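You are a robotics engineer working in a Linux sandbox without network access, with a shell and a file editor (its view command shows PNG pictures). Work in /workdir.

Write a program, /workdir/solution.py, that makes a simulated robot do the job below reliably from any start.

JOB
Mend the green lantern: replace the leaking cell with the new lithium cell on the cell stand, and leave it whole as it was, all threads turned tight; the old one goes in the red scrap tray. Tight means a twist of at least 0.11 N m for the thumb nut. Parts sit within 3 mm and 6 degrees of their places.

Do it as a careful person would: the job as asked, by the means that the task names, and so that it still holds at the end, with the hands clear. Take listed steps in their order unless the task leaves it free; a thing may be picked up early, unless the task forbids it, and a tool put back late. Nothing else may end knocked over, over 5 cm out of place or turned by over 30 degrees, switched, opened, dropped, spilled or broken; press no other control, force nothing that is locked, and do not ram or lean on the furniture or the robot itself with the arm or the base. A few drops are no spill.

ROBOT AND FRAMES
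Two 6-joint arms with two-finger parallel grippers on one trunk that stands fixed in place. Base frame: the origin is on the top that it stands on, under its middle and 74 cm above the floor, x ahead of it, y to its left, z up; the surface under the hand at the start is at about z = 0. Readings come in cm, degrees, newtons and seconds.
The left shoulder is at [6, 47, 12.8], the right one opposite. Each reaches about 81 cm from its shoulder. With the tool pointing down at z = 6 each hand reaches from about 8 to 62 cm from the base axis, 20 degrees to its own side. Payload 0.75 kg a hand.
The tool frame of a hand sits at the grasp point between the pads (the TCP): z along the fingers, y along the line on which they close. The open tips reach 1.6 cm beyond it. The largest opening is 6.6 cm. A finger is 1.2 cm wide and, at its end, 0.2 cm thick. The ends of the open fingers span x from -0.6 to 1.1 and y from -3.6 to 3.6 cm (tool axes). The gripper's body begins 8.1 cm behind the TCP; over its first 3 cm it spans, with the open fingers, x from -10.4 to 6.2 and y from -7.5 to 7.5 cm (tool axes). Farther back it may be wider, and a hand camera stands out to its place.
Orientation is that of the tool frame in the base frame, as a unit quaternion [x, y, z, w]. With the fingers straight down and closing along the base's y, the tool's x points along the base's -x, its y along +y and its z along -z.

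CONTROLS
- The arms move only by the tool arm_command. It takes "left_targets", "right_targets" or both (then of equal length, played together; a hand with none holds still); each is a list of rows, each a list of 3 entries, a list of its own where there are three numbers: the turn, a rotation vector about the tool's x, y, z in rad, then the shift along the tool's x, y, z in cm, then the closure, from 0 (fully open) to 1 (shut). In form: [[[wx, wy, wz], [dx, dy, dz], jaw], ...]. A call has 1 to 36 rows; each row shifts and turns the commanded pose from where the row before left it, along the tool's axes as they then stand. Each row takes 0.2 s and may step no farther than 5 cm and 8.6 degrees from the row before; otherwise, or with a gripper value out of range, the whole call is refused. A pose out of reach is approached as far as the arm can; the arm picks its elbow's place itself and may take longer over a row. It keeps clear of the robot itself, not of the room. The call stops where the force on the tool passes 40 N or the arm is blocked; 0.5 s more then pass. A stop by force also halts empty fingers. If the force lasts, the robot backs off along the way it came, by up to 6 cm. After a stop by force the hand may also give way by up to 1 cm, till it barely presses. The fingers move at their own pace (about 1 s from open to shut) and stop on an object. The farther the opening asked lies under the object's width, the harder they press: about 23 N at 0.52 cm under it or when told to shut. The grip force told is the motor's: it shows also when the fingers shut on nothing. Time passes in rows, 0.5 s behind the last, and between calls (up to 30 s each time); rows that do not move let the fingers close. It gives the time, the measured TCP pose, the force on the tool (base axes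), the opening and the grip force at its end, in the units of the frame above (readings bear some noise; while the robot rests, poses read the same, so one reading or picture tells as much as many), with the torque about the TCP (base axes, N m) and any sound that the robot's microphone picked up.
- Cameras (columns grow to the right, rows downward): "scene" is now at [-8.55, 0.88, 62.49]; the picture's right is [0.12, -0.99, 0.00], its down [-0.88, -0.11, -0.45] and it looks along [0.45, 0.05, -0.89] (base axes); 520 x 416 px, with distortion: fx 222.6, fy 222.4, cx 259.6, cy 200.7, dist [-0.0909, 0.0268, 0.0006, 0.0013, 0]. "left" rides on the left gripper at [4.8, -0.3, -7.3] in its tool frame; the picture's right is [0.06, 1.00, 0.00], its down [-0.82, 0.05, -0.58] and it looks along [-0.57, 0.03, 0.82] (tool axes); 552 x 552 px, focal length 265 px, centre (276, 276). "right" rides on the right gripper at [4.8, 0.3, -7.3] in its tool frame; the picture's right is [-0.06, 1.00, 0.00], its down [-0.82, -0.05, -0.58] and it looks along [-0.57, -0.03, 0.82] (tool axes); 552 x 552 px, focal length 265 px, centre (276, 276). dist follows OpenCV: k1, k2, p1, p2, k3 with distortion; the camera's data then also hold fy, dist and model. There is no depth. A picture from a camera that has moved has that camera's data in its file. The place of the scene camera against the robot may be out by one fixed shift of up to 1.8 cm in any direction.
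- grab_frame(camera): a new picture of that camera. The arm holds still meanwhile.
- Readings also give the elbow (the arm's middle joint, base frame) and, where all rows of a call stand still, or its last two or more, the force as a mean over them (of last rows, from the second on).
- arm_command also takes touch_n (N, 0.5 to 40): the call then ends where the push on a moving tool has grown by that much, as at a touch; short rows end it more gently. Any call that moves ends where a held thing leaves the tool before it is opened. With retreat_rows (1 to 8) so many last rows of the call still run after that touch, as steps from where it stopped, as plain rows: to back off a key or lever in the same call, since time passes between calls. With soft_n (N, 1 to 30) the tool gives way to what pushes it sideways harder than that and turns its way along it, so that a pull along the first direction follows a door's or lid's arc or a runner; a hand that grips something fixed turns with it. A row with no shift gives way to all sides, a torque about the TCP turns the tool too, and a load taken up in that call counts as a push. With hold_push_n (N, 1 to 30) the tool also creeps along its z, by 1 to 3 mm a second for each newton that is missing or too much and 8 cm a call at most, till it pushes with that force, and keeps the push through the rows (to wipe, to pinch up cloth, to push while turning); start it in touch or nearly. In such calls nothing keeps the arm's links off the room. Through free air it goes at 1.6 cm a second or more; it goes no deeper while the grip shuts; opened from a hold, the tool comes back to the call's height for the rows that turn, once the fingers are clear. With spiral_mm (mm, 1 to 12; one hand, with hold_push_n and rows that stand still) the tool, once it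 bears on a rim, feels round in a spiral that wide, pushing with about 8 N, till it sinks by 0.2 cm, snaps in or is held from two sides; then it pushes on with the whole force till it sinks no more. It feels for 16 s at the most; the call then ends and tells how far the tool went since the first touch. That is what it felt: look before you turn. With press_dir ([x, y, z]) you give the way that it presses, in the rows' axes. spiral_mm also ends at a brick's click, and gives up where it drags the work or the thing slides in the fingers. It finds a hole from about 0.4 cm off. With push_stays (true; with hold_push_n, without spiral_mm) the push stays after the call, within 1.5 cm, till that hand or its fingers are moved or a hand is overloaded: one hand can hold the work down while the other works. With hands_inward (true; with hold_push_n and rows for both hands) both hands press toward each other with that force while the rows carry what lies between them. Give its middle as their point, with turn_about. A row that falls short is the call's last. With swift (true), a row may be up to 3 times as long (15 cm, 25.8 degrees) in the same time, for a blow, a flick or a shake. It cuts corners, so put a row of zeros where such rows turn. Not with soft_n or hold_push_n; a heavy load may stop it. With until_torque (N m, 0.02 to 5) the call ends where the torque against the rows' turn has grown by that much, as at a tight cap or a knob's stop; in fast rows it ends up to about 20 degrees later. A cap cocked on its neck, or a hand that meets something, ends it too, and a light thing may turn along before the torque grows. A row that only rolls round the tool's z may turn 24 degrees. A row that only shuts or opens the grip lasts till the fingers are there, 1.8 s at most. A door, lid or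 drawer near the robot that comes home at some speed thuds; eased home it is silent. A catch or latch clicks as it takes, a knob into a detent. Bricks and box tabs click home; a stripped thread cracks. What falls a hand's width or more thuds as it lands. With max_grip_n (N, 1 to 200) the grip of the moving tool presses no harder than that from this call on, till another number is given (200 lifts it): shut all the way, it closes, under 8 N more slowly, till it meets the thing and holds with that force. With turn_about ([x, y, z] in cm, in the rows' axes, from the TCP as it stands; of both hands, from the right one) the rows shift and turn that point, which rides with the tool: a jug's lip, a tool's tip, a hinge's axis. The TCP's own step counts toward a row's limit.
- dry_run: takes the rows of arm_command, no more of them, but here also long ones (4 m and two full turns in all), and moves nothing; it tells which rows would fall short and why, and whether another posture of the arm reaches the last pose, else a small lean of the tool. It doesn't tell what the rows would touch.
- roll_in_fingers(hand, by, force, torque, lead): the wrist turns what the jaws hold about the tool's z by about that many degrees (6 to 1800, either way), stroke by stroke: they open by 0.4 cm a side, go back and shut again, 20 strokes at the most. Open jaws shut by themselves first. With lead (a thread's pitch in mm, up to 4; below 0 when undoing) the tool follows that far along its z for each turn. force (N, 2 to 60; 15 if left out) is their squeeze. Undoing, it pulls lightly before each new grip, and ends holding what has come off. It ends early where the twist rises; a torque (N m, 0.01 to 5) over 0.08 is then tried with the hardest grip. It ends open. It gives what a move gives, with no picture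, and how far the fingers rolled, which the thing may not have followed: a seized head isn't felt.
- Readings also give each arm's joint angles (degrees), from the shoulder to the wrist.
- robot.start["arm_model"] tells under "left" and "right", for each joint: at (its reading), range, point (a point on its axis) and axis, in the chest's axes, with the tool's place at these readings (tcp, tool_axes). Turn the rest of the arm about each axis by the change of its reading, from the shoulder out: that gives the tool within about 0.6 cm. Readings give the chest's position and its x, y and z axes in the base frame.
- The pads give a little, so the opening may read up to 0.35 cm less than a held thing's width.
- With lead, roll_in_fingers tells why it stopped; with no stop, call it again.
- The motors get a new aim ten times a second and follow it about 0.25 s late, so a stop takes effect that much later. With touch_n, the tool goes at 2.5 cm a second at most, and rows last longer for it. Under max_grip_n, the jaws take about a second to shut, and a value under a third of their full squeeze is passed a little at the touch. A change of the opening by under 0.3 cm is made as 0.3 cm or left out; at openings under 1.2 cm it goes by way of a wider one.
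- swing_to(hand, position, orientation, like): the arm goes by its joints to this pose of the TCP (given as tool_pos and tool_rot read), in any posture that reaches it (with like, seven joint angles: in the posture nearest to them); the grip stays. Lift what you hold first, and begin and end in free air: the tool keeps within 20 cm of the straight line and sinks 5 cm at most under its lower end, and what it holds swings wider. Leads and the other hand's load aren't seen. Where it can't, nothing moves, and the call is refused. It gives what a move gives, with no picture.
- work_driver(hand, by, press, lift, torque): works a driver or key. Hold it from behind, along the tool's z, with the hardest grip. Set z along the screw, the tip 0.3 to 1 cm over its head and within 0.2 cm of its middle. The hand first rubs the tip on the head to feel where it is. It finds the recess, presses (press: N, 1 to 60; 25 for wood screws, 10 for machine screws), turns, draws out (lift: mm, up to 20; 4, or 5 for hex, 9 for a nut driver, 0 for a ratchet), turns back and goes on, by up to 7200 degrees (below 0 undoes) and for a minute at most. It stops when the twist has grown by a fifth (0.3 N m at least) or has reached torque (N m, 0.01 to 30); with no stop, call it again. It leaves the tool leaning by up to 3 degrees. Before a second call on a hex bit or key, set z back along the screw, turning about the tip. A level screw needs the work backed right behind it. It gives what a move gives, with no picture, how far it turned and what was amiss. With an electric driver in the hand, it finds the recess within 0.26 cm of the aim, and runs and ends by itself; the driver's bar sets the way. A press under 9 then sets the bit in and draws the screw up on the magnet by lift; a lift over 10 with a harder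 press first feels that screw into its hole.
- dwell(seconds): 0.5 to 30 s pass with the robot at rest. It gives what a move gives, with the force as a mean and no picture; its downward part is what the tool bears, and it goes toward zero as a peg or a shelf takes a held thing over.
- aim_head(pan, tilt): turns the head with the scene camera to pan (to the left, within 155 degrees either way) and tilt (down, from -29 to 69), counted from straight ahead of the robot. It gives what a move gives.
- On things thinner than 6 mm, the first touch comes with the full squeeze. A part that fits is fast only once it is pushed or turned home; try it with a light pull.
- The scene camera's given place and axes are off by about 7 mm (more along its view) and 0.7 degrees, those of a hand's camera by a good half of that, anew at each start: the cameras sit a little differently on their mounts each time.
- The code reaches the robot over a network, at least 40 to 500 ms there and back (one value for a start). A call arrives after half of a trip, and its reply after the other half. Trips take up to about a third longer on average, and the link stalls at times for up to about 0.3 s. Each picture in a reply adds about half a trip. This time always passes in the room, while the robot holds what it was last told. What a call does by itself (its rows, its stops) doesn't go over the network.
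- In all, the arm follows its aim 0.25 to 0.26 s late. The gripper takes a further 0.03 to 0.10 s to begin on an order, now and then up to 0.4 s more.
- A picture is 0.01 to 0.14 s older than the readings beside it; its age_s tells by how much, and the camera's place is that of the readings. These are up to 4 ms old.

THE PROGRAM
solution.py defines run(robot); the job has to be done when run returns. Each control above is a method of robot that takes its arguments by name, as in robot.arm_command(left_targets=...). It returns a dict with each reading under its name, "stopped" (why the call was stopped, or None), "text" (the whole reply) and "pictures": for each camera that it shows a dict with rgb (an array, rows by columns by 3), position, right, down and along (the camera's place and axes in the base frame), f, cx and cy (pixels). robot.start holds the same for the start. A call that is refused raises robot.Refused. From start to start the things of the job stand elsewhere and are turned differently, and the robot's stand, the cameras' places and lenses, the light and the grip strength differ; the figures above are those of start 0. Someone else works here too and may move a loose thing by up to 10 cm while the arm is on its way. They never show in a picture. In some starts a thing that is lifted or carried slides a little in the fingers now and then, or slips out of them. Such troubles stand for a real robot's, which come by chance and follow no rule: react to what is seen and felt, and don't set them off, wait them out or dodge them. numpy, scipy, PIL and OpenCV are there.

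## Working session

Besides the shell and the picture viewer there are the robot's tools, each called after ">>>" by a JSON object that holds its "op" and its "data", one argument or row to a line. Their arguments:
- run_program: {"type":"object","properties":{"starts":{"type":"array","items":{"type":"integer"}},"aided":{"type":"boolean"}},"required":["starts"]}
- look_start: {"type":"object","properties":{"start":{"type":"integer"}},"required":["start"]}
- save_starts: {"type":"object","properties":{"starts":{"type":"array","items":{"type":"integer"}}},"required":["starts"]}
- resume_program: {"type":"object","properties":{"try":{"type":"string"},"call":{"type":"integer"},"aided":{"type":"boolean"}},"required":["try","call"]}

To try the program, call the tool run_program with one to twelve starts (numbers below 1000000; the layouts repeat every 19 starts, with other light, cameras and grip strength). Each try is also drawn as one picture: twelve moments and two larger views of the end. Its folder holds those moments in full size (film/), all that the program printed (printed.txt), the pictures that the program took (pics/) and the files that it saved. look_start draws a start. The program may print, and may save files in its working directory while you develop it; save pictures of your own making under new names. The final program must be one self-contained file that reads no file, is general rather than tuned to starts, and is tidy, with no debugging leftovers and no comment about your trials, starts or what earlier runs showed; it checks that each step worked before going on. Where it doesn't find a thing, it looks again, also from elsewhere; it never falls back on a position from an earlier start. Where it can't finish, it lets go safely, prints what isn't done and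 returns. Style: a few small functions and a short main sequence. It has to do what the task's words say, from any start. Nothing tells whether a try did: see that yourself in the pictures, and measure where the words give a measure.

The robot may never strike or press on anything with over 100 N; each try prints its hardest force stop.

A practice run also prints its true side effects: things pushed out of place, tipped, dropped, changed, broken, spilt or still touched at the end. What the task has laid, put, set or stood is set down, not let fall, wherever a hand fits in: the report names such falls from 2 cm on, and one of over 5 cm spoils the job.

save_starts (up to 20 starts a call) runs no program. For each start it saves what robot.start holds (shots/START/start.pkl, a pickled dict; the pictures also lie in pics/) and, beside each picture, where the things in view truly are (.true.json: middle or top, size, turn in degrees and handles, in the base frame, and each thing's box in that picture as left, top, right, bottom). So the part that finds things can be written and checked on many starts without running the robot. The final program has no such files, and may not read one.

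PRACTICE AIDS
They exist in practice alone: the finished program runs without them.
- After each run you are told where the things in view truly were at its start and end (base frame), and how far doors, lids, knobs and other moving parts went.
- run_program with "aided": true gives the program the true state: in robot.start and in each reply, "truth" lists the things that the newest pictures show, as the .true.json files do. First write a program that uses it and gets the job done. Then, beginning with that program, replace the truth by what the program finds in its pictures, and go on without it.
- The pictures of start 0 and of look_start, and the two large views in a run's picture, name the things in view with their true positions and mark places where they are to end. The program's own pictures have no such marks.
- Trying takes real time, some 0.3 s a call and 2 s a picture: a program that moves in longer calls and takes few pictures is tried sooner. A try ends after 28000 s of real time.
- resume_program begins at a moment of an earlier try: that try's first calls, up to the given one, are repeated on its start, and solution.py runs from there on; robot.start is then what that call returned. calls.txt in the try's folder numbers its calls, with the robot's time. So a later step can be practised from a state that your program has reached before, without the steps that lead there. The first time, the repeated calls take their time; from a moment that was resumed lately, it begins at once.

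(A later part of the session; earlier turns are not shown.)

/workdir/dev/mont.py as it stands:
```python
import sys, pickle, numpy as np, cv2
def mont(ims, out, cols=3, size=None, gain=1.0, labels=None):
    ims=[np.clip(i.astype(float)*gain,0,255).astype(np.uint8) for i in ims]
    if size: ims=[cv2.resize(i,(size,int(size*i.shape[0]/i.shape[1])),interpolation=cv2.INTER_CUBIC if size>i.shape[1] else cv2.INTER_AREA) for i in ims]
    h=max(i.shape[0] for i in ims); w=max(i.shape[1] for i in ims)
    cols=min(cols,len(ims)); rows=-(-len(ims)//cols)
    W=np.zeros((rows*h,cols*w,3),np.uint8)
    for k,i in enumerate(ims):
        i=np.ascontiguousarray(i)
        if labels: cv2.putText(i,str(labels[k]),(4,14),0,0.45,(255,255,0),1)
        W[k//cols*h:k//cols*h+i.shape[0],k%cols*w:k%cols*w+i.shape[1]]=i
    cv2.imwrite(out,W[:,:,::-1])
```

>>> {"op": "run_program", "data": {
  "starts": [0,2,11],
  "aided": true
}}

```text
start 0: the program ran to its end; ended at 52 s after 59 calls; force stops 0; side effects: none; picture: runs/005_start0/film.png
truly, at the start (base frame, cm): lantern base middle [29.8, 1.1, 7.6], turned -91.0 degrees; lithium cell middle [32.4, 14.2, 3.3], turned -135.0 degrees; cell cover middle [29.8, 1.1, 5.9], turned -91.0 degrees; reflector disc middle [29.8, 1.1, 8.1], turned -91.0 degrees; diode tower middle [29.8, 1.1, 10.3], turned -91.0 degrees; lantern globe middle [29.8, 1.1, 10.1], turned -91.0 degrees; lantern hood middle [29.8, 1.1, 13.0], turned -91.0 degrees; thumb nut middle [29.8, 1.1, 14.8], turned -91.0 degrees; red scrap tray top [32.5, -25.0, 0.4], turned -90.0 degrees; scrap tray middle [32.5, -25.0, 1.4], turned -90.0 degrees; travel adapter middle [45.0, 12.0, 2.3], turned -82.0 degrees; cell stand middle [32.0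, 25.0, 1.0], turned -90.0 degrees; leaflet middle [63.1, -7.1, 13.3], turned -91.0 degrees; light bulb middle [25.0, -48.0, 2.9], turned -8.0 degrees
truly, at the end (base frame, cm): lantern base middle [29.8, 1.1, 7.6], turned -91.0 degrees; lithium cell middle [32.4, 14.2, 3.3], turned -135.0 degrees; cell cover middle [29.8, 1.1, 5.9], turned -91.0 degrees; reflector disc middle [29.8, 1.1, 8.1], turned -91.0 degrees; diode tower middle [29.8, 1.1, 10.3], turned -91.0 degrees; lantern globe middle [29.8, 1.1, 10.1], turned -91.0 degrees; lantern hood middle [29.8, 1.1, 13.0], turned -91.0 degrees; thumb nut middle [29.8, 1.1, 14.8], turned -91.0 degrees; red scrap tray top [32.5, -25.0, 0.4], turned -90.0 degrees; cell stand middle [32.0, 25.0, 1.0], turned -90.0 degrees; travel adapter middle [45.0, 12.0, 2.3], turned -82.0 degrees; scrap tray middle [32.5, -25.0, 1.4], turned -90.0 degrees; light bulb middle [25.0, -48.0, 2.9], turned -8.0 degrees
 -0.1] F [ 2.3 -3.1  1.8] w 6.61 g 0.0 
l cmd [28.11 20.1  24.  ] err [ 0.13 -0.26 -0.32] rot [ 0.4  0.2 -0.1] F [ 3.  -3.4  2.4] w 6.61 g 0.1 
l cmd [28.23 20.19 24.  ] err [ 0.16 -0.23 -0.29] rot [ 0.2  0.3 -0.1] F [ 1.7 -2.4  1.5] w 6.61 g 0.1 
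l cmd [28.34 20.29 24.  ] err [ 0.12 -0.25 -0.32] rot [ 0.2  0.3 -0.1] F [ 3.3 -3.4  1.7] w 6.61 g 0.0 
l cmd [28.46 20.39 24.  ] err [ 0.12 -0.24 -0.32] rot [ 0.2  0.3 -0.1] F [ 1.9 -3.8  2. ] w 6.61 g 0.0 
l cmd [28.57 20.48 24.  ] err [ 0.2  -0.13 -0.34] rot [0.2 0.3 0.1] F [ 2.5 -3.7  2. ] w 6.61 g 0.1 
l cmd [28.69 20.58 24.  ] err [ 0.16 -0.16 -0.35] rot [0.2 0.3 0.1] F [ 1.8 -3.9  0.9] w 6.61 g 0.1 
l cmd [28.57 20.48 24.  ] err [ 0.27 -0.05 -0.35] rot [0.2 0.3 0.1] F [ 1.  -3.   0.3] w 6.61 g 0.1 
l cmd [28.46 20.39 24.  ] err [ 0.35  0.03 -0.34] rot [ 0.2  0.3 -0.1] F [ 1.7 -2.2 -1. ] w 6.61 g 0.0 
l cmd [28.34 20.29 24.  ] err [ 0.36  0.04 -0.34] rot [ 0.2  0.3 -0.1] F [ 1.6 -1.6  0.7] w 6.61 g 0.0 
l cmd [28.23 20.19 24.  ] err [ 0.32  0.03 -0.34] rot [ 0.2  0.3 -0.1] F [ 2.7 -3.1  1.8] w 6.61 g 0.1 
l cmd [28.11 20.1  24.  ] err [ 0.24 -0.01 -0.34] rot [ 0.2  0.3 -0.1] F [ 2.  -2.6  1.3] w 6.61 g 0.1 
l cmd [28. 20. 24.] err [ 0.24  0.   -0.33] rot [ 0.2  0.3 -0.1] F [ 1.5 -2.4  2.1] w 6.61 g 0.1 
l cmd [28.   20.   24.15] err [ 0.21  0.01 -0.48] rot [ 0.4  0.3 -0.1] F [ 1.5 -1.1  0.2] w 6.61 g 0.0 
l cmd [28.  20.  24.3] err [ 0.17  0.06 -0.6 ] rot [ 0.4  0.4 -0.1] F [ 0.4 -0.1 -1.3] w 6.61 g 0.0 
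l cmd [28.   20.   24.45] err [ 0.12  0.11 -0.72] rot [ 0.6  0.5 -0.1] F [ 1.2 -0.1 -2.1] w 6.61 g 0.0 
l cmd [28.  20.  24.6] err [ 0.11  0.13 -0.7 ] rot [ 0.6  0.5 -0.1] F [-0.3  1.2 -3.1] w 6.61 g 0.0 
l cmd [28.   20.   24.75] err [ 0.07  0.12 -0.69] rot [ 0.6  0.5 -0.1] F [-0.5  0.  -3. ] w 6.61 g 0.0 
l cmd [28.  20.  24.9] err [ 0.05  0.13 -0.7 ] rot [ 0.7  0.6 -0.1] F [-0.9  0.2 -2.8] w 6.61 g 0.0 
l cmd [28.   20.   24.75] err [ 0.05  0.12 -0.52] rot [ 0.6  0.5 -0.1] F [ 0.9 -1.2 -0.3] w 6.61 g 0.1 
l cmd [28.  20.  24.6] err [ 0.07  0.09 -0.36] rot [ 0.5  0.5 -0.1] F [ 1.4 -0.6 -0.1] w 6.61 g 0.0 
l cmd [28.   20.   24.45] err [ 0.14  0.01 -0.22] rot [ 0.2  0.2 -0.1] F [ 2.8 -2.8  1.4] w 6.61 g 0.0 
l cmd [28.  20.  24.3] err [ 0.18 -0.04 -0.08] rot [ 0.   0.1 -0.1] F [ 2.8 -2.6  3. ] w 6.61 g 0.1 
l cmd [28.   20.   24.15] err [ 0.16 -0.06 -0.09] rot [ 0.   0.1 -0.1] F [ 2.2 -2.3  1. ] w 6.61 g 0.1 
l cmd [28. 20. 24.] err [ 0.19 -0.07  0.  ] rot [ 0.   0.1 -0.1] F [ 2.6 -2.4  2.2] w 6.61 g 0.0

start 2: the program ran to its end; ended at 64 s after 59 calls; force stops 0; side effects: none; picture: runs/005_start2/film.png
truly, at the start (base frame, cm): lantern base middle [32.6, 1.9, 7.6], turned -78.0 degrees; lithium cell middle [28.1, 12.1, 3.3], turned -43.0 degrees; cell cover middle [32.6, 1.9, 5.9], turned -78.0 degrees; reflector disc middle [32.6, 1.9, 8.1], turned -78.0 degrees; diode tower middle [32.6, 1.9, 10.3], turned -78.0 degrees; lantern globe middle [32.6, 1.9, 10.1], turned -78.0 degrees; lantern hood middle [32.6, 1.9, 13.0], turned -78.0 degrees; thumb nut middle [32.6, 1.9, 14.8], turned -78.0 degrees; red scrap tray top [32.5, -25.0, 0.4], turned -90.0 degrees; scrap tray middle [32.5, -25.0, 1.4], turned -90.0 degrees; travel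 adapter middle [45.0, 12.0, 2.3], turned -82.0 degrees; cell stand middle [32.0, 25.0, 1.0], turned -90.0 degrees; leaflet middle [60.2, -3.1, 13.3], turned -89.0 degrees; light bulb middle [25.0, -48.0, 2.9], turned -8.0 degrees
truly, at the end (base frame, cm): lantern base middle [32.6, 1.9, 7.6], turned -78.0 degrees; lithium cell middle [28.1, 12.1, 3.3], turned -43.0 degrees; cell cover middle [32.6, 1.9, 5.9], turned -78.0 degrees; reflector disc middle [32.6, 1.9, 8.1], turned -78.0 degrees; diode tower middle [32.6, 1.9, 10.3], turned -78.0 degrees; lantern globe middle [32.6, 1.9, 10.1], turned -78.0 degrees; lantern hood middle [32.6, 1.9, 13.0], turned -78.0 degrees; thumb nut middle [32.6, 1.9, 14.8], turned -78.0 degrees; red scrap tray top [32.5, -25.0, 0.4], turned -90.0 degrees; cell stand middle [32.0, 25.0, 1.0], turned -90.0 degrees; travel adapter middle [45.0, 12.0, 2.3], turned -82.0 degrees; scrap tray middle [32.5, -25.0, 1.4], turned -90.0 degrees; light bulb middle [25.0, -48.0, 2.9], turned -8.0 degrees; leaflet middle [60.2, -3.1, 13.3], turned -89.0 degrees
[ 2.8 -3.8  2.3] w 6.61 g 0.1 
l cmd [28.11 20.1  24.  ] err [ 0.14 -0.19 -0.34] rot [ 0.2  0.5 -0.2] F [ 2.3 -4.9  2.1] w 6.61 g 0.0 
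l cmd [28.23 20.19 24.  ] err [ 0.12 -0.2  -0.36] rot [ 0.3  0.5 -0.1] F [ 3.  -3.7  2. ] w 6.61 g 0.0 
l cmd [28.34 20.29 24.  ] err [ 0.14 -0.16 -0.37] rot [ 0.3  0.5 -0.1] F [ 2.7 -4.2  3.1] w 6.61 g 0.0 
l cmd [28.46 20.39 24.  ] err [ 0.09 -0.15 -0.45] rot [ 0.4  0.7 -0.1] F [ 3.4 -4.   2.5] w 6.61 g 0.2 
l cmd [28.57 20.48 24.  ] err [ 0.03 -0.18 -0.46] rot [ 0.4  0.7 -0.1] F [ 1.9 -1.4  1.4] w 6.61 g 0.1 
l cmd [28.69 20.58 24.  ] err [ 0.04 -0.13 -0.47] rot [ 0.4  0.7 -0.1] F [ 1.9 -1.9  0.4] w 6.61 g 0.1 
l cmd [28.57 20.48 24.  ] err [ 0.17 -0.04 -0.46] rot [ 0.4  0.6 -0.1] F [ 2.5 -1.3  0.8] w 6.61 g 0.0 
l cmd [28.46 20.39 24.  ] err [ 0.23  0.01 -0.45] rot [ 0.4  0.6 -0.2] F [ 0.4 -0.2 -0.9] w 6.61 g 0.0 
l cmd [28.34 20.29 24.  ] err [ 0.24  0.   -0.41] rot [ 0.4  0.6 -0.1] F [ 1.8 -1.3  0.3] w 6.61 g 0.0 
l cmd [28.23 20.19 24.  ] err [ 0.26  0.02 -0.39] rot [ 0.4  0.6 -0.1] F [ 0.5 -1.8  0.4] w 6.61 g 0.0 
l cmd [28.11 20.1  24.  ] err [ 0.21 -0.01 -0.38] rot [ 0.3  0.5 -0.2] F [ 1.3 -0.6 -1.2] w 6.61 g 0.1 
l cmd [28. 20. 24.] err [ 0.16 -0.04 -0.37] rot [ 0.3  0.5 -0.2] F [ 1.9 -0.8 -1.2] w 6.61 g 0.1 
l cmd [28.   20.   24.15] err [ 0.14 -0.05 -0.51] rot [ 0.3  0.5 -0.2] F [ 2.6 -2.8  1.2] w 6.61 g 0.0 
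l cmd [28.  20.  24.3] err [ 0.02  0.08 -0.61] rot [ 0.6  0.7 -0.2] F [ 0.6  0.6 -2.3] w 6.61 g 0.1 
l cmd [28.   20.   24.45] err [ 0.02  0.09 -0.64] rot [ 0.6  0.8 -0.2] F [ 0.1  1.3 -2.8] w 6.61 g 0.0 
l cmd [28.  20.  24.6] err [ 0.02  0.08 -0.61] rot [ 0.6  0.8 -0.2] F [-1.2  0.4 -2.5] w 6.61 g 0.0 
l cmd [28.   20.   24.75] err [ 0.02  0.11 -0.69] rot [ 0.6  0.8 -0.2] F [ 0.7  0.5 -2.8] w 6.61 g 0.0 
l cmd [28.  20.  24.9] err [ 0.03  0.07 -0.7 ] rot [ 0.4  0.7 -0.2] F [-0.8  1.5 -3.2] w 6.61 g 0.1 
l cmd [28.   20.   24.75] err [ 0.04  0.06 -0.51] rot [ 0.4  0.7 -0.2] F [ 0.3  0.8 -2.2] w 6.61 g 0.0 
l cmd [28.  20.  24.6] err [ 0.07  0.05 -0.33] rot [ 0.3  0.7 -0.2] F [ 1.6 -1.   0.9] w 6.61 g 0.1 
l cmd [28.   20.   24.45] err [ 0.07 -0.02 -0.19] rot [ 0.1  0.6 -0.2] F [ 2.2 -2.6  1.4] w 6.61 g 0.0 
l cmd [28.  20.  24.3] err [ 0.13 -0.07 -0.03] rot [-0.1  0.4 -0.2] F [ 1.7 -2.7  2.4] w 6.61 g 0.0 
l cmd [28.   20.   24.15] err [ 0.11 -0.04 -0.07] rot [ 0.1  0.5 -0.2] F [ 1.8 -3.   2. ] w 6.61 g 0.1 
l cmd [28. 20. 24.] err [ 0.12 -0.06  0.05] rot [-0.1  0.4 -0.2] F [ 1.  -1.7  2.4] w 6.61 g 0.0

start 11: the program ran to its end; ended at 50 s after 59 calls; force stops 0; side effects: none; picture: runs/005_start11/film.png
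truly, at the start (base frame, cm): lantern base middle [31.9, 3.2, 7.6], turned -103.0 degrees; lithium cell middle [19.8, 1.7, 3.3], turned -132.0 degrees; cell cover middle [31.9, 3.2, 5.9], turned -103.0 degrees; reflector disc middle [31.9, 3.2, 8.1], turned -103.0 degrees; diode tower middle [31.9, 3.2, 10.3], turned -103.0 degrees; lantern globe middle [31.9, 3.2, 10.1], turned -103.0 degrees; lantern hood middle [31.9, 3.2, 13.0], turned -103.0 degrees; thumb nut middle [31.9, 3.2, 14.8], turned -103.0 degrees; red scrap tray top [32.5, -25.0, 0.4], turned -90.0 degrees; travel adapter middle [45.0, 12.0, 2.3], turned -82.0 degrees; scrap tray middle [32.5, -25.0, 1.4], turned -90.0 degrees; cell stand middle [32.0, 25.0, 1.0], turned -90.0 degrees; leaflet middle [58.9, 1.3, 13.3], turned -91.0 degrees; light bulb middle [25.0, -48.0, 2.9], turned -8.0 degrees
truly, at the end (base frame, cm): lantern base middle [31.9, 3.2, 7.6], turned -103.0 degrees; lithium cell middle [19.8, 1.7, 3.3], turned -132.0 degrees; cell cover middle [31.9, 3.2, 5.9], turned -103.0 degrees; reflector disc middle [31.9, 3.2, 8.1], turned -103.0 degrees; diode tower middle [31.9, 3.2, 10.3], turned -103.0 degrees; lantern globe middle [31.9, 3.2, 10.1], turned -103.0 degrees; lantern hood middle [31.9, 3.2, 13.0], turned -103.0 degrees; thumb nut middle [31.9, 3.2, 14.8], turned -103.0 degrees; red scrap tray top [32.5, -25.0, 0.4], turned -90.0 degrees; cell stand middle [32.0, 25.0, 1.0], turned -90.0 degrees; travel adapter middle [45.0, 12.0, 2.3], turned -82.0 degrees; scrap tray middle [32.5, -25.0, 1.4], turned -90.0 degrees; light bulb middle [25.0, -48.0, 2.9], turned -8.0 degrees; leaflet middle [58.9, 1.3, 13.3], turned -91.0 degrees
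 F [ 1.9 -4.1  1.9] w 6.59 g 0.0 
l cmd [28.11 20.1  24.  ] err [ 0.05 -0.12 -0.34] rot [ 0.8  0.3 -0.1] F [ 2.1 -2.6  1.5] w 6.59 g 0.0 
l cmd [28.23 20.19 24.  ] err [ 0.07 -0.08 -0.38] rot [ 0.8  0.4 -0.1] F [ 2.6 -3.5  1.1] w 6.59 g 0.0 
l cmd [28.34 20.29 24.  ] err [ 0.05 -0.11 -0.37] rot [ 0.8  0.4 -0.1] F [ 2.3 -3.   2. ] w 6.59 g 0.0 
l cmd [28.46 20.39 24.  ] err [ 0.03 -0.1  -0.37] rot [ 0.8  0.4 -0.1] F [ 2.  -3.3  1.8] w 6.59 g 0.0 
l cmd [28.57 20.48 24.  ] err [ 0.04 -0.08 -0.4 ] rot [ 0.8  0.4 -0.1] F [ 2.1 -3.5  2. ] w 6.59 g 0.2 
l cmd [28.69 20.58 24.  ] err [-0.03 -0.12 -0.41] rot [ 0.8  0.4 -0.1] F [ 2.3 -2.7  2.1] w 6.59 g 0.1 
l cmd [28.57 20.48 24.  ] err [ 0.09 -0.01 -0.41] rot [ 0.8  0.4 -0.1] F [ 2.1 -2.2  1.5] w 6.59 g 0.1 
l cmd [28.46 20.39 24.  ] err [ 0.15  0.05 -0.41] rot [ 0.7  0.4 -0.1] F [ 1.9 -2.   1.2] w 6.59 g 0.0 
l cmd [28.34 20.29 24.  ] err [ 0.21  0.1  -0.41] rot [ 0.7  0.4 -0.1] F [ 1.7 -2.4  1. ] w 6.59 g 0.0 
l cmd [28.23 20.19 24.  ] err [ 0.18  0.07 -0.39] rot [ 0.7  0.4 -0.1] F [ 1.3 -1.8 -1.2] w 6.59 g 0.0 
l cmd [28.11 20.1  24.  ] err [ 0.14  0.06 -0.38] rot [ 0.7  0.3 -0.1] F [ 2.9 -2.2  0.6] w 6.59 g 0.1 
l cmd [28. 20. 24.] err [ 0.14  0.06 -0.36] rot [ 0.7  0.3 -0.1] F [ 2.  -2.1  1.1] w 6.59 g 0.0 
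l cmd [28.   20.   24.15] err [ 0.13  0.05 -0.5 ] rot [ 0.7  0.3 -0.1] F [ 0.2 -0.2 -1.6] w 6.59 g 0.0 
l cmd [28.  20.  24.3] err [ 0.1   0.09 -0.62] rot [ 0.7  0.3 -0.1] F [ 0.1  1.4 -2.5] w 6.59 g 0.1 
l cmd [28.   20.   24.45] err [ 0.11  0.06 -0.54] rot [ 0.7  0.3 -0.1] F [ 0.8  0.  -2.4] w 6.59 g 0.0 
l cmd [28.  20.  24.6] err [ 0.12  0.08 -0.46] rot [ 0.7  0.3 -0.1] F [-0.5  0.4 -2.9] w 6.59 g 0.2 
l cmd [28.   20.   24.75] err [ 0.12  0.03 -0.46] rot [ 0.6  0.2 -0.1] F [-1.3  1.4 -2.9] w 6.59 g 0.1 
l cmd [28.  20.  24.9] err [ 0.1   0.07 -0.53] rot [ 0.6  0.2 -0.1] F [-1.  1. -2.] w 6.59 g 0.1 
l cmd [28.   20.   24.75] err [ 0.1   0.07 -0.34] rot [ 0.6  0.2 -0.1] F [ 0.3 -0.1 -0.9] w 6.59 g 0.1 
l cmd [28.  20.  24.6] err [ 0.1   0.07 -0.18] rot [ 0.6  0.2 -0.1] F [ 0.8 -1.2  0.7] w 6.59 g 0.1 
l cmd [28.   20.   24.45] err [ 0.11  0.05 -0.03] rot [ 0.5  0.2 -0.1] F [ 1.5 -2.3  1. ] w 6.59 g 0.2 
l cmd [28.  20.  24.3] err [ 0.14  0.01 -0.01] rot [ 0.4  0.1 -0.1] F [ 1.6 -2.2  2.2] w 6.59 g 0.0 
l cmd [28.   20.   24.15] err [ 0.13 -0.01 -0.05] rot [ 0.4  0.1 -0.1] F [ 1.4 -1.6  2.3] w 6.59 g 0.0 
l cmd [28. 20. 24.] err [ 0.13  0.01 -0.02] rot [ 0.4  0.1 -0.1] F [ 1.7 -2.8  1.6] w 6.59 g 0.1
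```

```bash
cd /workdir; python3 - <<'E'
import sys; sys.path.insert(0,'dev')
from mont import *
L=pickle.load(open('runs/005_start0/log.pkl','rb'))
ims=[(255*(L[i]['pic']['rgb']/255.)**0.55) for i in (0,2,3,4,6,7)]
mont(ims,'pics/a.png',3,None,1.0,[L[i]['read'][L[i]['side']+'_grip_width'] for i in (0,2,3,4,6,7)])
E
```

```text
(no output)
```

View /workdir/pics/a.png

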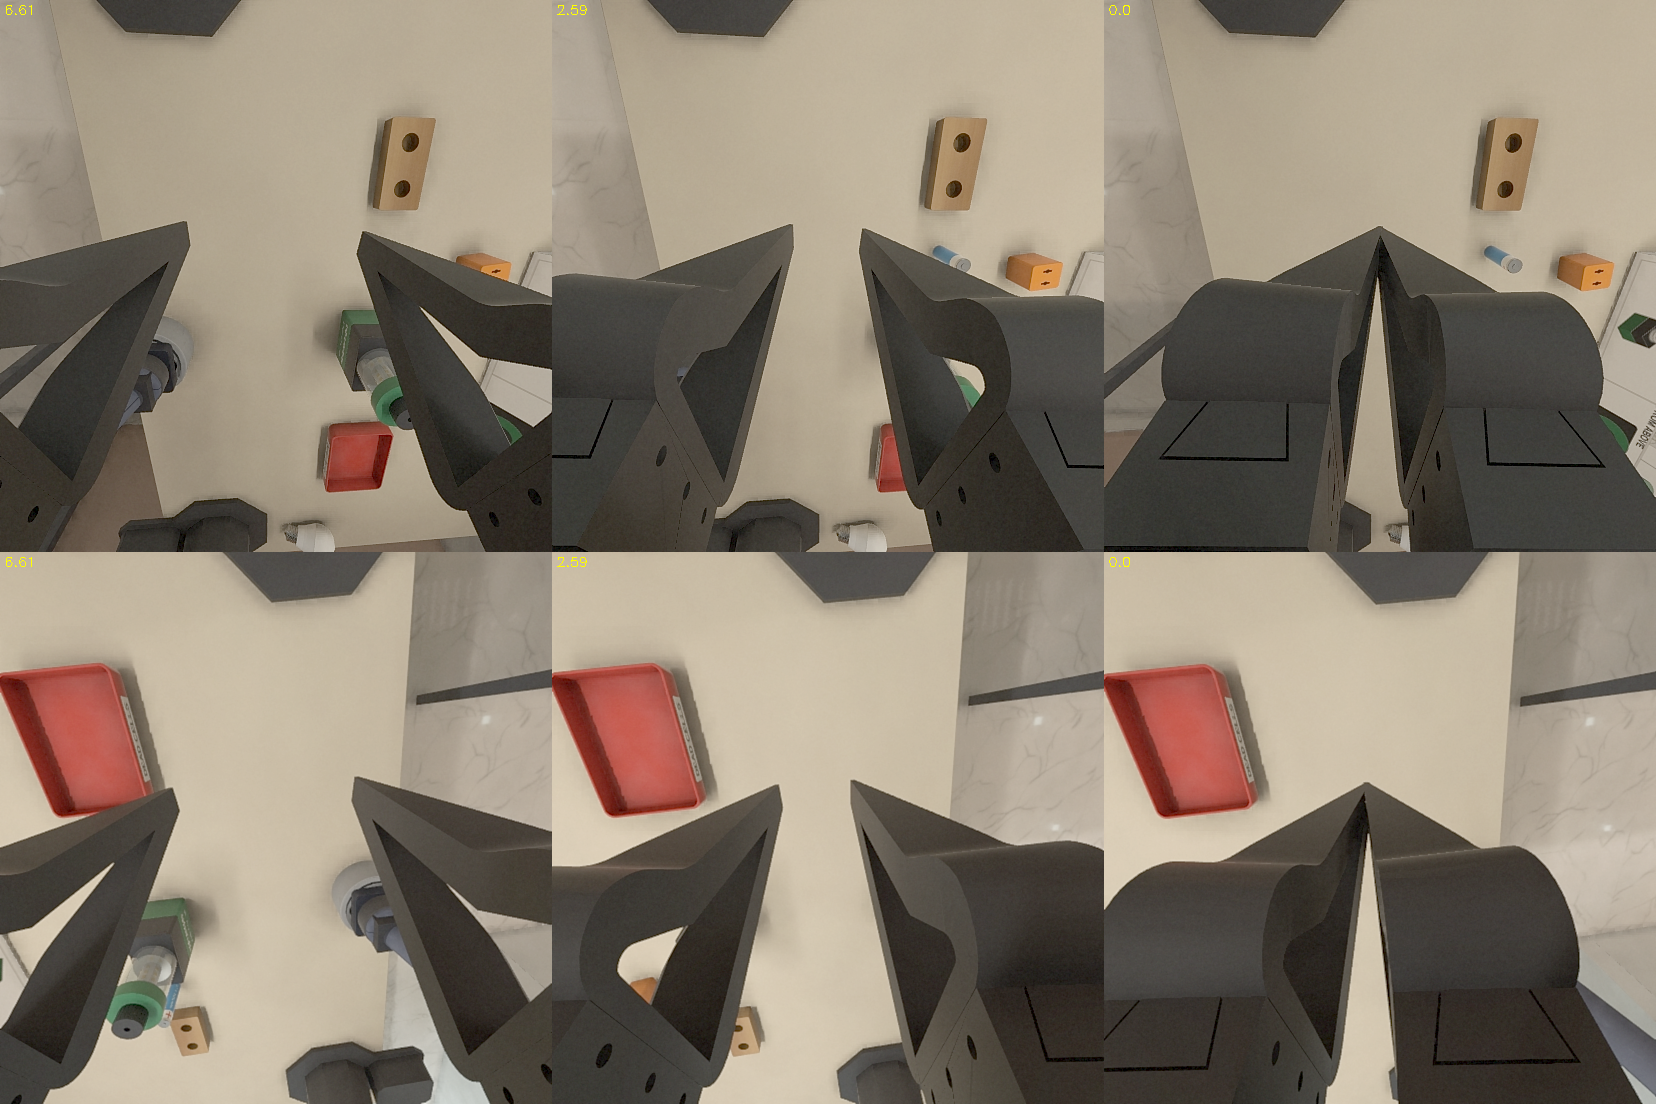

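```bash
cd /workdir; ls -la --time-style=full-iso runs/005_start*/calls.txt runs/005_start*/solution.py solution.py; cat > dev/fingercal.py <<'E'
# bundle-adjust the finger outline over many starts
import pickle, glob, numpy as np, cv2, sys
from scipy.spatial.transform import Rotation as Rot
from scipy.optimize import least_squares
from scipy.ndimage import map_coordinates, gaussian_filter
sys.path.insert(0,'dev'); from mont import mont
def nominal(side):
    s = 1 if side=='left' else -1
    along=np.array([-0.574,0.035*s,0.818]); right=np.array([0.0597*s,0.998,0]); along/=np.linalg.norm(along)
    right-=along*(right@along); right/=np.linalg.norm(right)
    return np.c_[right,np.cross(along,right),along], np.array([4.8,-0.3*s,-7.3])
obs=[]  # (camera id, side, width, img)
for s in range(19):
    d=pickle.load(open(f'shots/{s}/start.pkl','rb'))
    for h in ('left','right'): obs.append(((s,h),h,d[h+'_grip_width'],d['pictures'][h]['rgb']))
for s in (0,2,11):
    for e in pickle.load(open(f'runs/005_start{s}/log.pkl','rb')):
        w=e['read'][e['side']+'_grip_width']
        if w>1: obs.append(((s,e['side']),e['side'],w,e['pic']['rgb']))
def lines(img,w):
    g=gaussian_filter(img.astype(float).max(2),0.6)
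    dark=(g<75).astype(np.uint8)
    dark=cv2.morphologyEx(dark,cv2.MORPH_OPEN,np.ones((3,3)))
    return g,dark
ims=[]
for cid,h,w,img in obs[:12]:
    ims.append(img[190:330,130:430])
mont(ims,'pics/a.png',4,400,1.3)
E
python3 dev/fingercal.py; python3 - <<'E'
import sys; sys.path.insert(0,'/workdir/dev')
from mont import *
L=pickle.load(open('/workdir/runs/005_start0/log.pkl','rb'))
ims=[(255*(L[i]['pic']['rgb'][205:285,x:x+80]/255.)**0.55) for i,x in ((0,140),(0,330),(2,190),(2,290))]+[(255*(L[i]['pic']['rgb'][205:285,x:x+80]/255.)**0.55) for i,x in ((3,236),(7,225),(4,130),(4,325))]
mont(ims,'/workdir/pics/a.png',4,400)
E
```

```text
-rw-r--r-- 1 agent agent 1271 1970-01-01 00:00:00.000000000 +0000 runs/005_start0/calls.txt
-rw-r--r-- 1 agent agent 3083 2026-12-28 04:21:17.662350882 +0000 runs/005_start0/solution.py
-rw-r--r-- 1 agent agent 1271 1970-01-01 00:00:00.000000000 +0000 runs/005_start11/calls.txt
-rw-r--r-- 1 agent agent 3083 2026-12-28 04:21:17.985494873 +0000 runs/005_start11/solution.py
-rw-r--r-- 1 agent agent 1273 1970-01-01 00:00:00.000000000 +0000 runs/005_start2/calls.txt
-rw-r--r-- 1 agent agent 3083 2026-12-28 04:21:17.758684666 +0000 runs/005_start2/solution.py
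-rw-r--r-- 1 agent agent 3083 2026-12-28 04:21:10.887106486 +0000 solution.py
```

View /workdir/pics/a.png

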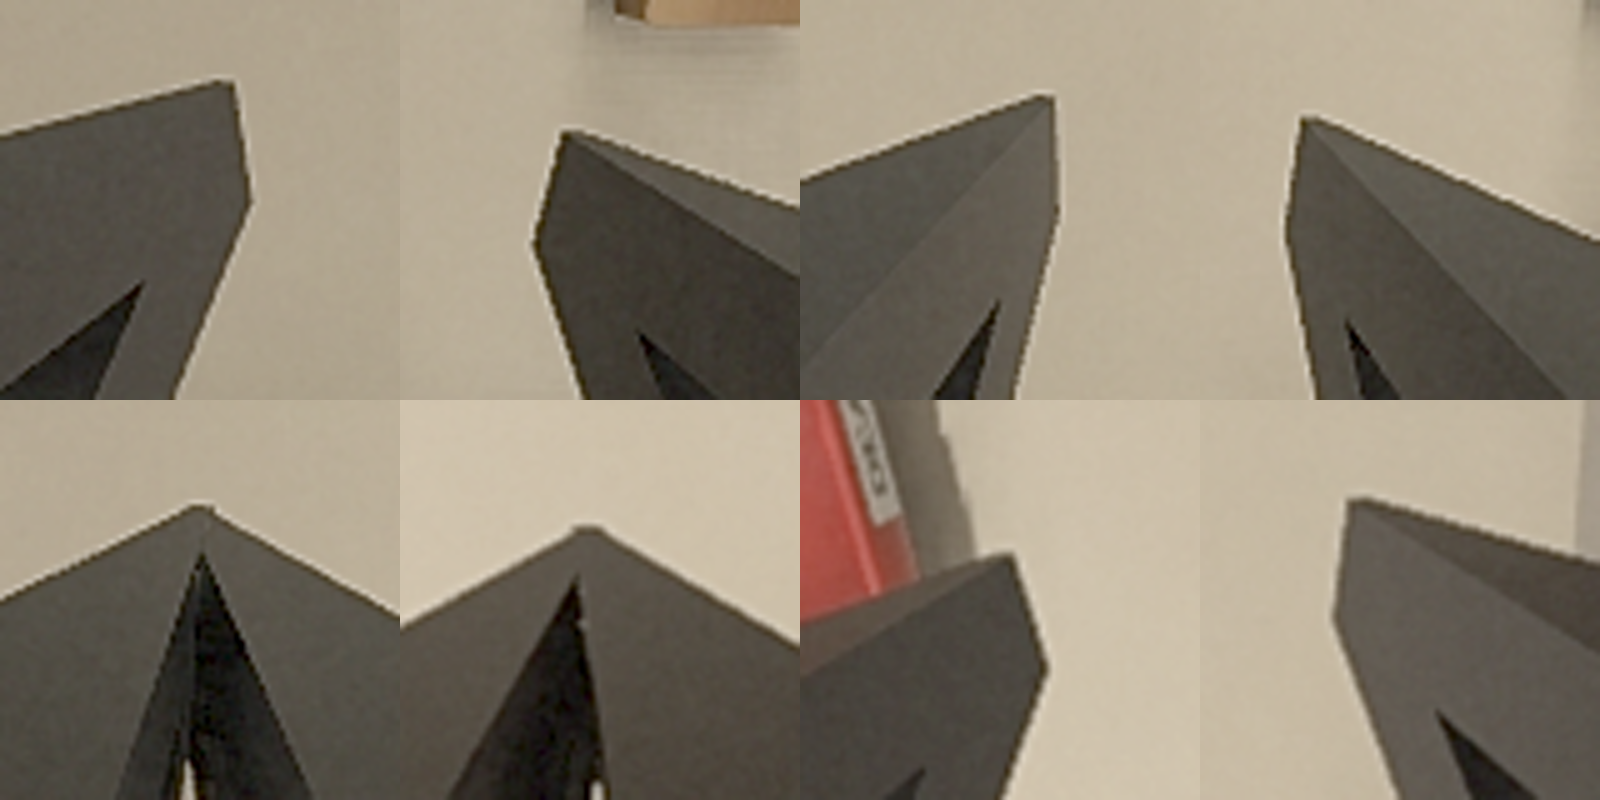

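```bash
cd /workdir; cat > dev/fingercal.py <<'E'
import pickle, glob, numpy as np, cv2, sys
from scipy.spatial.transform import Rotation as Rot
from scipy.optimize import least_squares
from scipy.ndimage import map_coordinates, gaussian_filter
from scipy.sparse import lil_matrix
sys.path.insert(0,'dev'); from mont import mont
F=264.7; C=275.5
def nominal(side):
    s = 1 if side=='left' else -1
    along=np.array([-0.574,0.035*s,0.818]); right=np.array([0.0597*s,0.998,0]); along/=np.linalg.norm(along)
    right-=along*(right@along); right/=np.linalg.norm(right)
    return np.c_[right,np.cross(along,right),along], np.array([4.8,-0.3*s,-7.3])
obs=[]
for s in range(19):
    d=pickle.load(open(f'shots/{s}/start.pkl','rb'))
    for h in ('left','right'): obs.append(((s,h),h,d[h+'_grip_width'],d['pictures'][h]['rgb']))
for s in (0,2,11):
    for e in pickle.load(open(f'runs/005_start{s}/log.pkl','rb')):
        w=e['read'][e['side']+'_grip_width']
        if w>1: obs.append(((s,e['side']),e['side'],w,e['pic']['rgb']))
cams=sorted(set(o[0] for o in obs))
def proj(P,side,c):
    R,p=nominal(side); R=Rot.from_rotvec(np.radians(c[3:])).as_matrix()@R; q=(P-p-c[:3])@R
    return q[:,:2]/q[:,2:]*F+C
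def verts(m):
    # back edge far, back edge tip, tip near, tip far, inner root
    return np.array([[m[0],m[1],-2.0],[m[2],m[3],1.6],[m[4],m[5],1.6],[m[6],m[5],1.6],[m[7],m[8],-3.5]])
SEG=[(0,1,0.25,0.95,16),(2,3,0.15,0.85,8),(3,4,0.03,0.95,24)]
def pts(m,w,sg):
    V=verts(m); V[:,1]=sg*(V[:,1]+w/2); P=[];T=[]
    for a,b,t0,t1,n in SEG:
        t=np.linspace(t0,t1,n)[:,None]; P.append(V[a]+t*(V[b]-V[a])); T.append(np.tile(V[b]-V[a],(n,1)))
    return np.vstack(P),np.vstack(T)
m=np.array([1.4,1.7,0.6,0.1,0.6,0,-0.6,-1.3,0.2]); cs={c:np.zeros(6) for c in cams}
G=[gaussian_filter(np.log(o[3].astype(float).mean(2)+30),0.7) for o in obs]
def measure(k,W,c):
    cid,side,w,img=obs[k]; out=[]
    for sg in (1,-1):
        P,T=pts(m,w,sg); u=proj(P,side,c); t=proj(P+T*1e-3,side,c)-u; t/=np.linalg.norm(t,axis=1)[:,None]
        n=np.c_[-t[:,1],t[:,0]]*sg   # outward?
        s=np.arange(-W,W+.01,.25); q=u[:,None]+s[None,:,None]*n[:,None]
        v=map_coordinates(G[k],[q[...,1],q[...,0]],order=3 if W<3 else 1,prefilter=W<3); g=np.gradient(v,axis=1)*4
        i=g.argmax(1); ok=(g.max(1)>0.15)&(i>0)&(i<len(s)-1); i=np.clip(i,1,len(s)-2); r=np.arange(len(i))
        d=s[i]+.25*.5*(g[r,i-1]-g[r,i+1])/(g[r,i-1]-2*g[r,i]+g[r,i+1]-1e-9)
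        out.append((sg,u+d[:,None]*n,n,ok))
    return out
for W in (35,20,10,4,2,2):
    M=[measure(k,W,cs[o[0]]) for k,o in enumerate(obs)]
    def res(x):
        mm=x[:9]; r=[]
        for k,o in enumerate(obs):
            c=x[9+6*cams.index(o[0]):][:6]
            for sg,u,n,ok in M[k]:
                r.append(((proj(pts(mm,o[2],sg)[0],o[1],c)-u)*n).sum(1)*ok/0.4)
        r.append((x[9:].reshape(-1,6)/[.25,.25,.25,.25,.25,.25]).ravel())
        r.append([(mm[2]-mm[4])/0.05,mm[5]/0.3])
        return np.concatenate(r)
    x=np.r_[m,np.concatenate([cs[c] for c in cams])]
    S=lil_matrix((len(res(x)),len(x))); S[:,:9]=1
    for k,o in enumerate(obs): j=9+6*cams.index(o[0]); S[96*k:96*k+96,j:j+6]=1
    for j in range(len(x)-9): S[96*len(obs)+j,9+j]=1
    sol=least_squares(res,x,jac_sparsity=S,loss='soft_l1' if W>5 else 'cauchy',f_scale=max(1.5,W/5),max_nfev=30,x_scale='jac'); x=sol.x
    m=x[:9]; cs={c:x[9+6*i:15+6*i] for i,c in enumerate(cams)}
    r=res(x)[:96*len(obs)]*.4; print(W,np.round(m,3),'med',np.median(abs(r[r!=0])),(r!=0).mean())
A=np.array([cs[c] for c in cams]); print(A.mean(0).round(2),A.std(0).round(2)); print(A[::2].mean(0).round(2),A[1::2].mean(0).round(2))
for c in cams[:6]: print(c,cs[c].round(2))
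pickle.dump((m,cs),open('dev/fingercal.pkl','wb'))
ims=[]
for k in (0,1,5,39,40,43):
    cid,side,w,img=obs[k]; im=(255*(img/255.)**.55).astype(np.uint8)
    for sg in (1,-1):
        for u in proj(pts(m,w,sg)[0],side,cs[cid]): cv2.circle(im,tuple(np.round(u).astype(int)),1,(255,0,0),-1)
    ims.append(im[200:])
mont(ims,'pics/a.png',3)
E
time python3 dev/fingercal.py
```

```text
35 [ 1.551  1.765  0.833  0.178  0.084  0.021 -0.208 -1.877  0.465] med 0.34166168763903704 0.9600074404761905
20 [ 1.56   1.806  0.864  0.128  0.782  0.011 -0.134 -1.956  0.504] med 0.18418256006460998 0.9588913690476191
10 [ 1.601  1.827  0.896  0.166  0.895  0.008 -0.087 -1.926  0.514] med 0.15299753093168234 0.9395461309523809
4 [ 1.602  1.822  0.896  0.166  0.896  0.008 -0.088 -1.927  0.515] med 0.138374086411167 0.9244791666666666
2 [ 1.602  1.821  0.896  0.164  0.897  0.008 -0.088 -1.928  0.515] med 0.0857534461282485 0.9241071428571429
2 [ 1.602  1.819  0.896  0.163  0.896  0.008 -0.088 -1.929  0.516] med 0.08588401892695918 0.9237351190476191
[-0.03  0.04  0.13 -0.07  0.05  0.04] [0.35 0.26 0.37 0.31 0.49 0.8 ]
[ 0.   -0.01  0.17 -0.23 -0.02 -0.18] [-0.06  0.09  0.08  0.08  0.13  0.27]
(0, 'left') [ 0.27 -0.03 -0.35 -0.36  0.17 -0.11]
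(0, 'right') [ 0.24  0.47  0.11  0.   -0.08  0.2 ]
(1, 'left') [-0.24  0.17  0.28 -0.02 -0.33 -0.11]
(1, 'right') [ 0.05  0.11  0.1   0.18 -0.27 -0.07]
(2, 'left') [-0.04  0.27  0.54 -0.65 -0.08 -0.23]
(2, 'right') [-0.2   0.27  0.03  0.02  0.21  0.34]
real	0m36.906s
user	0m36.379s
sys	0m0.307s
```

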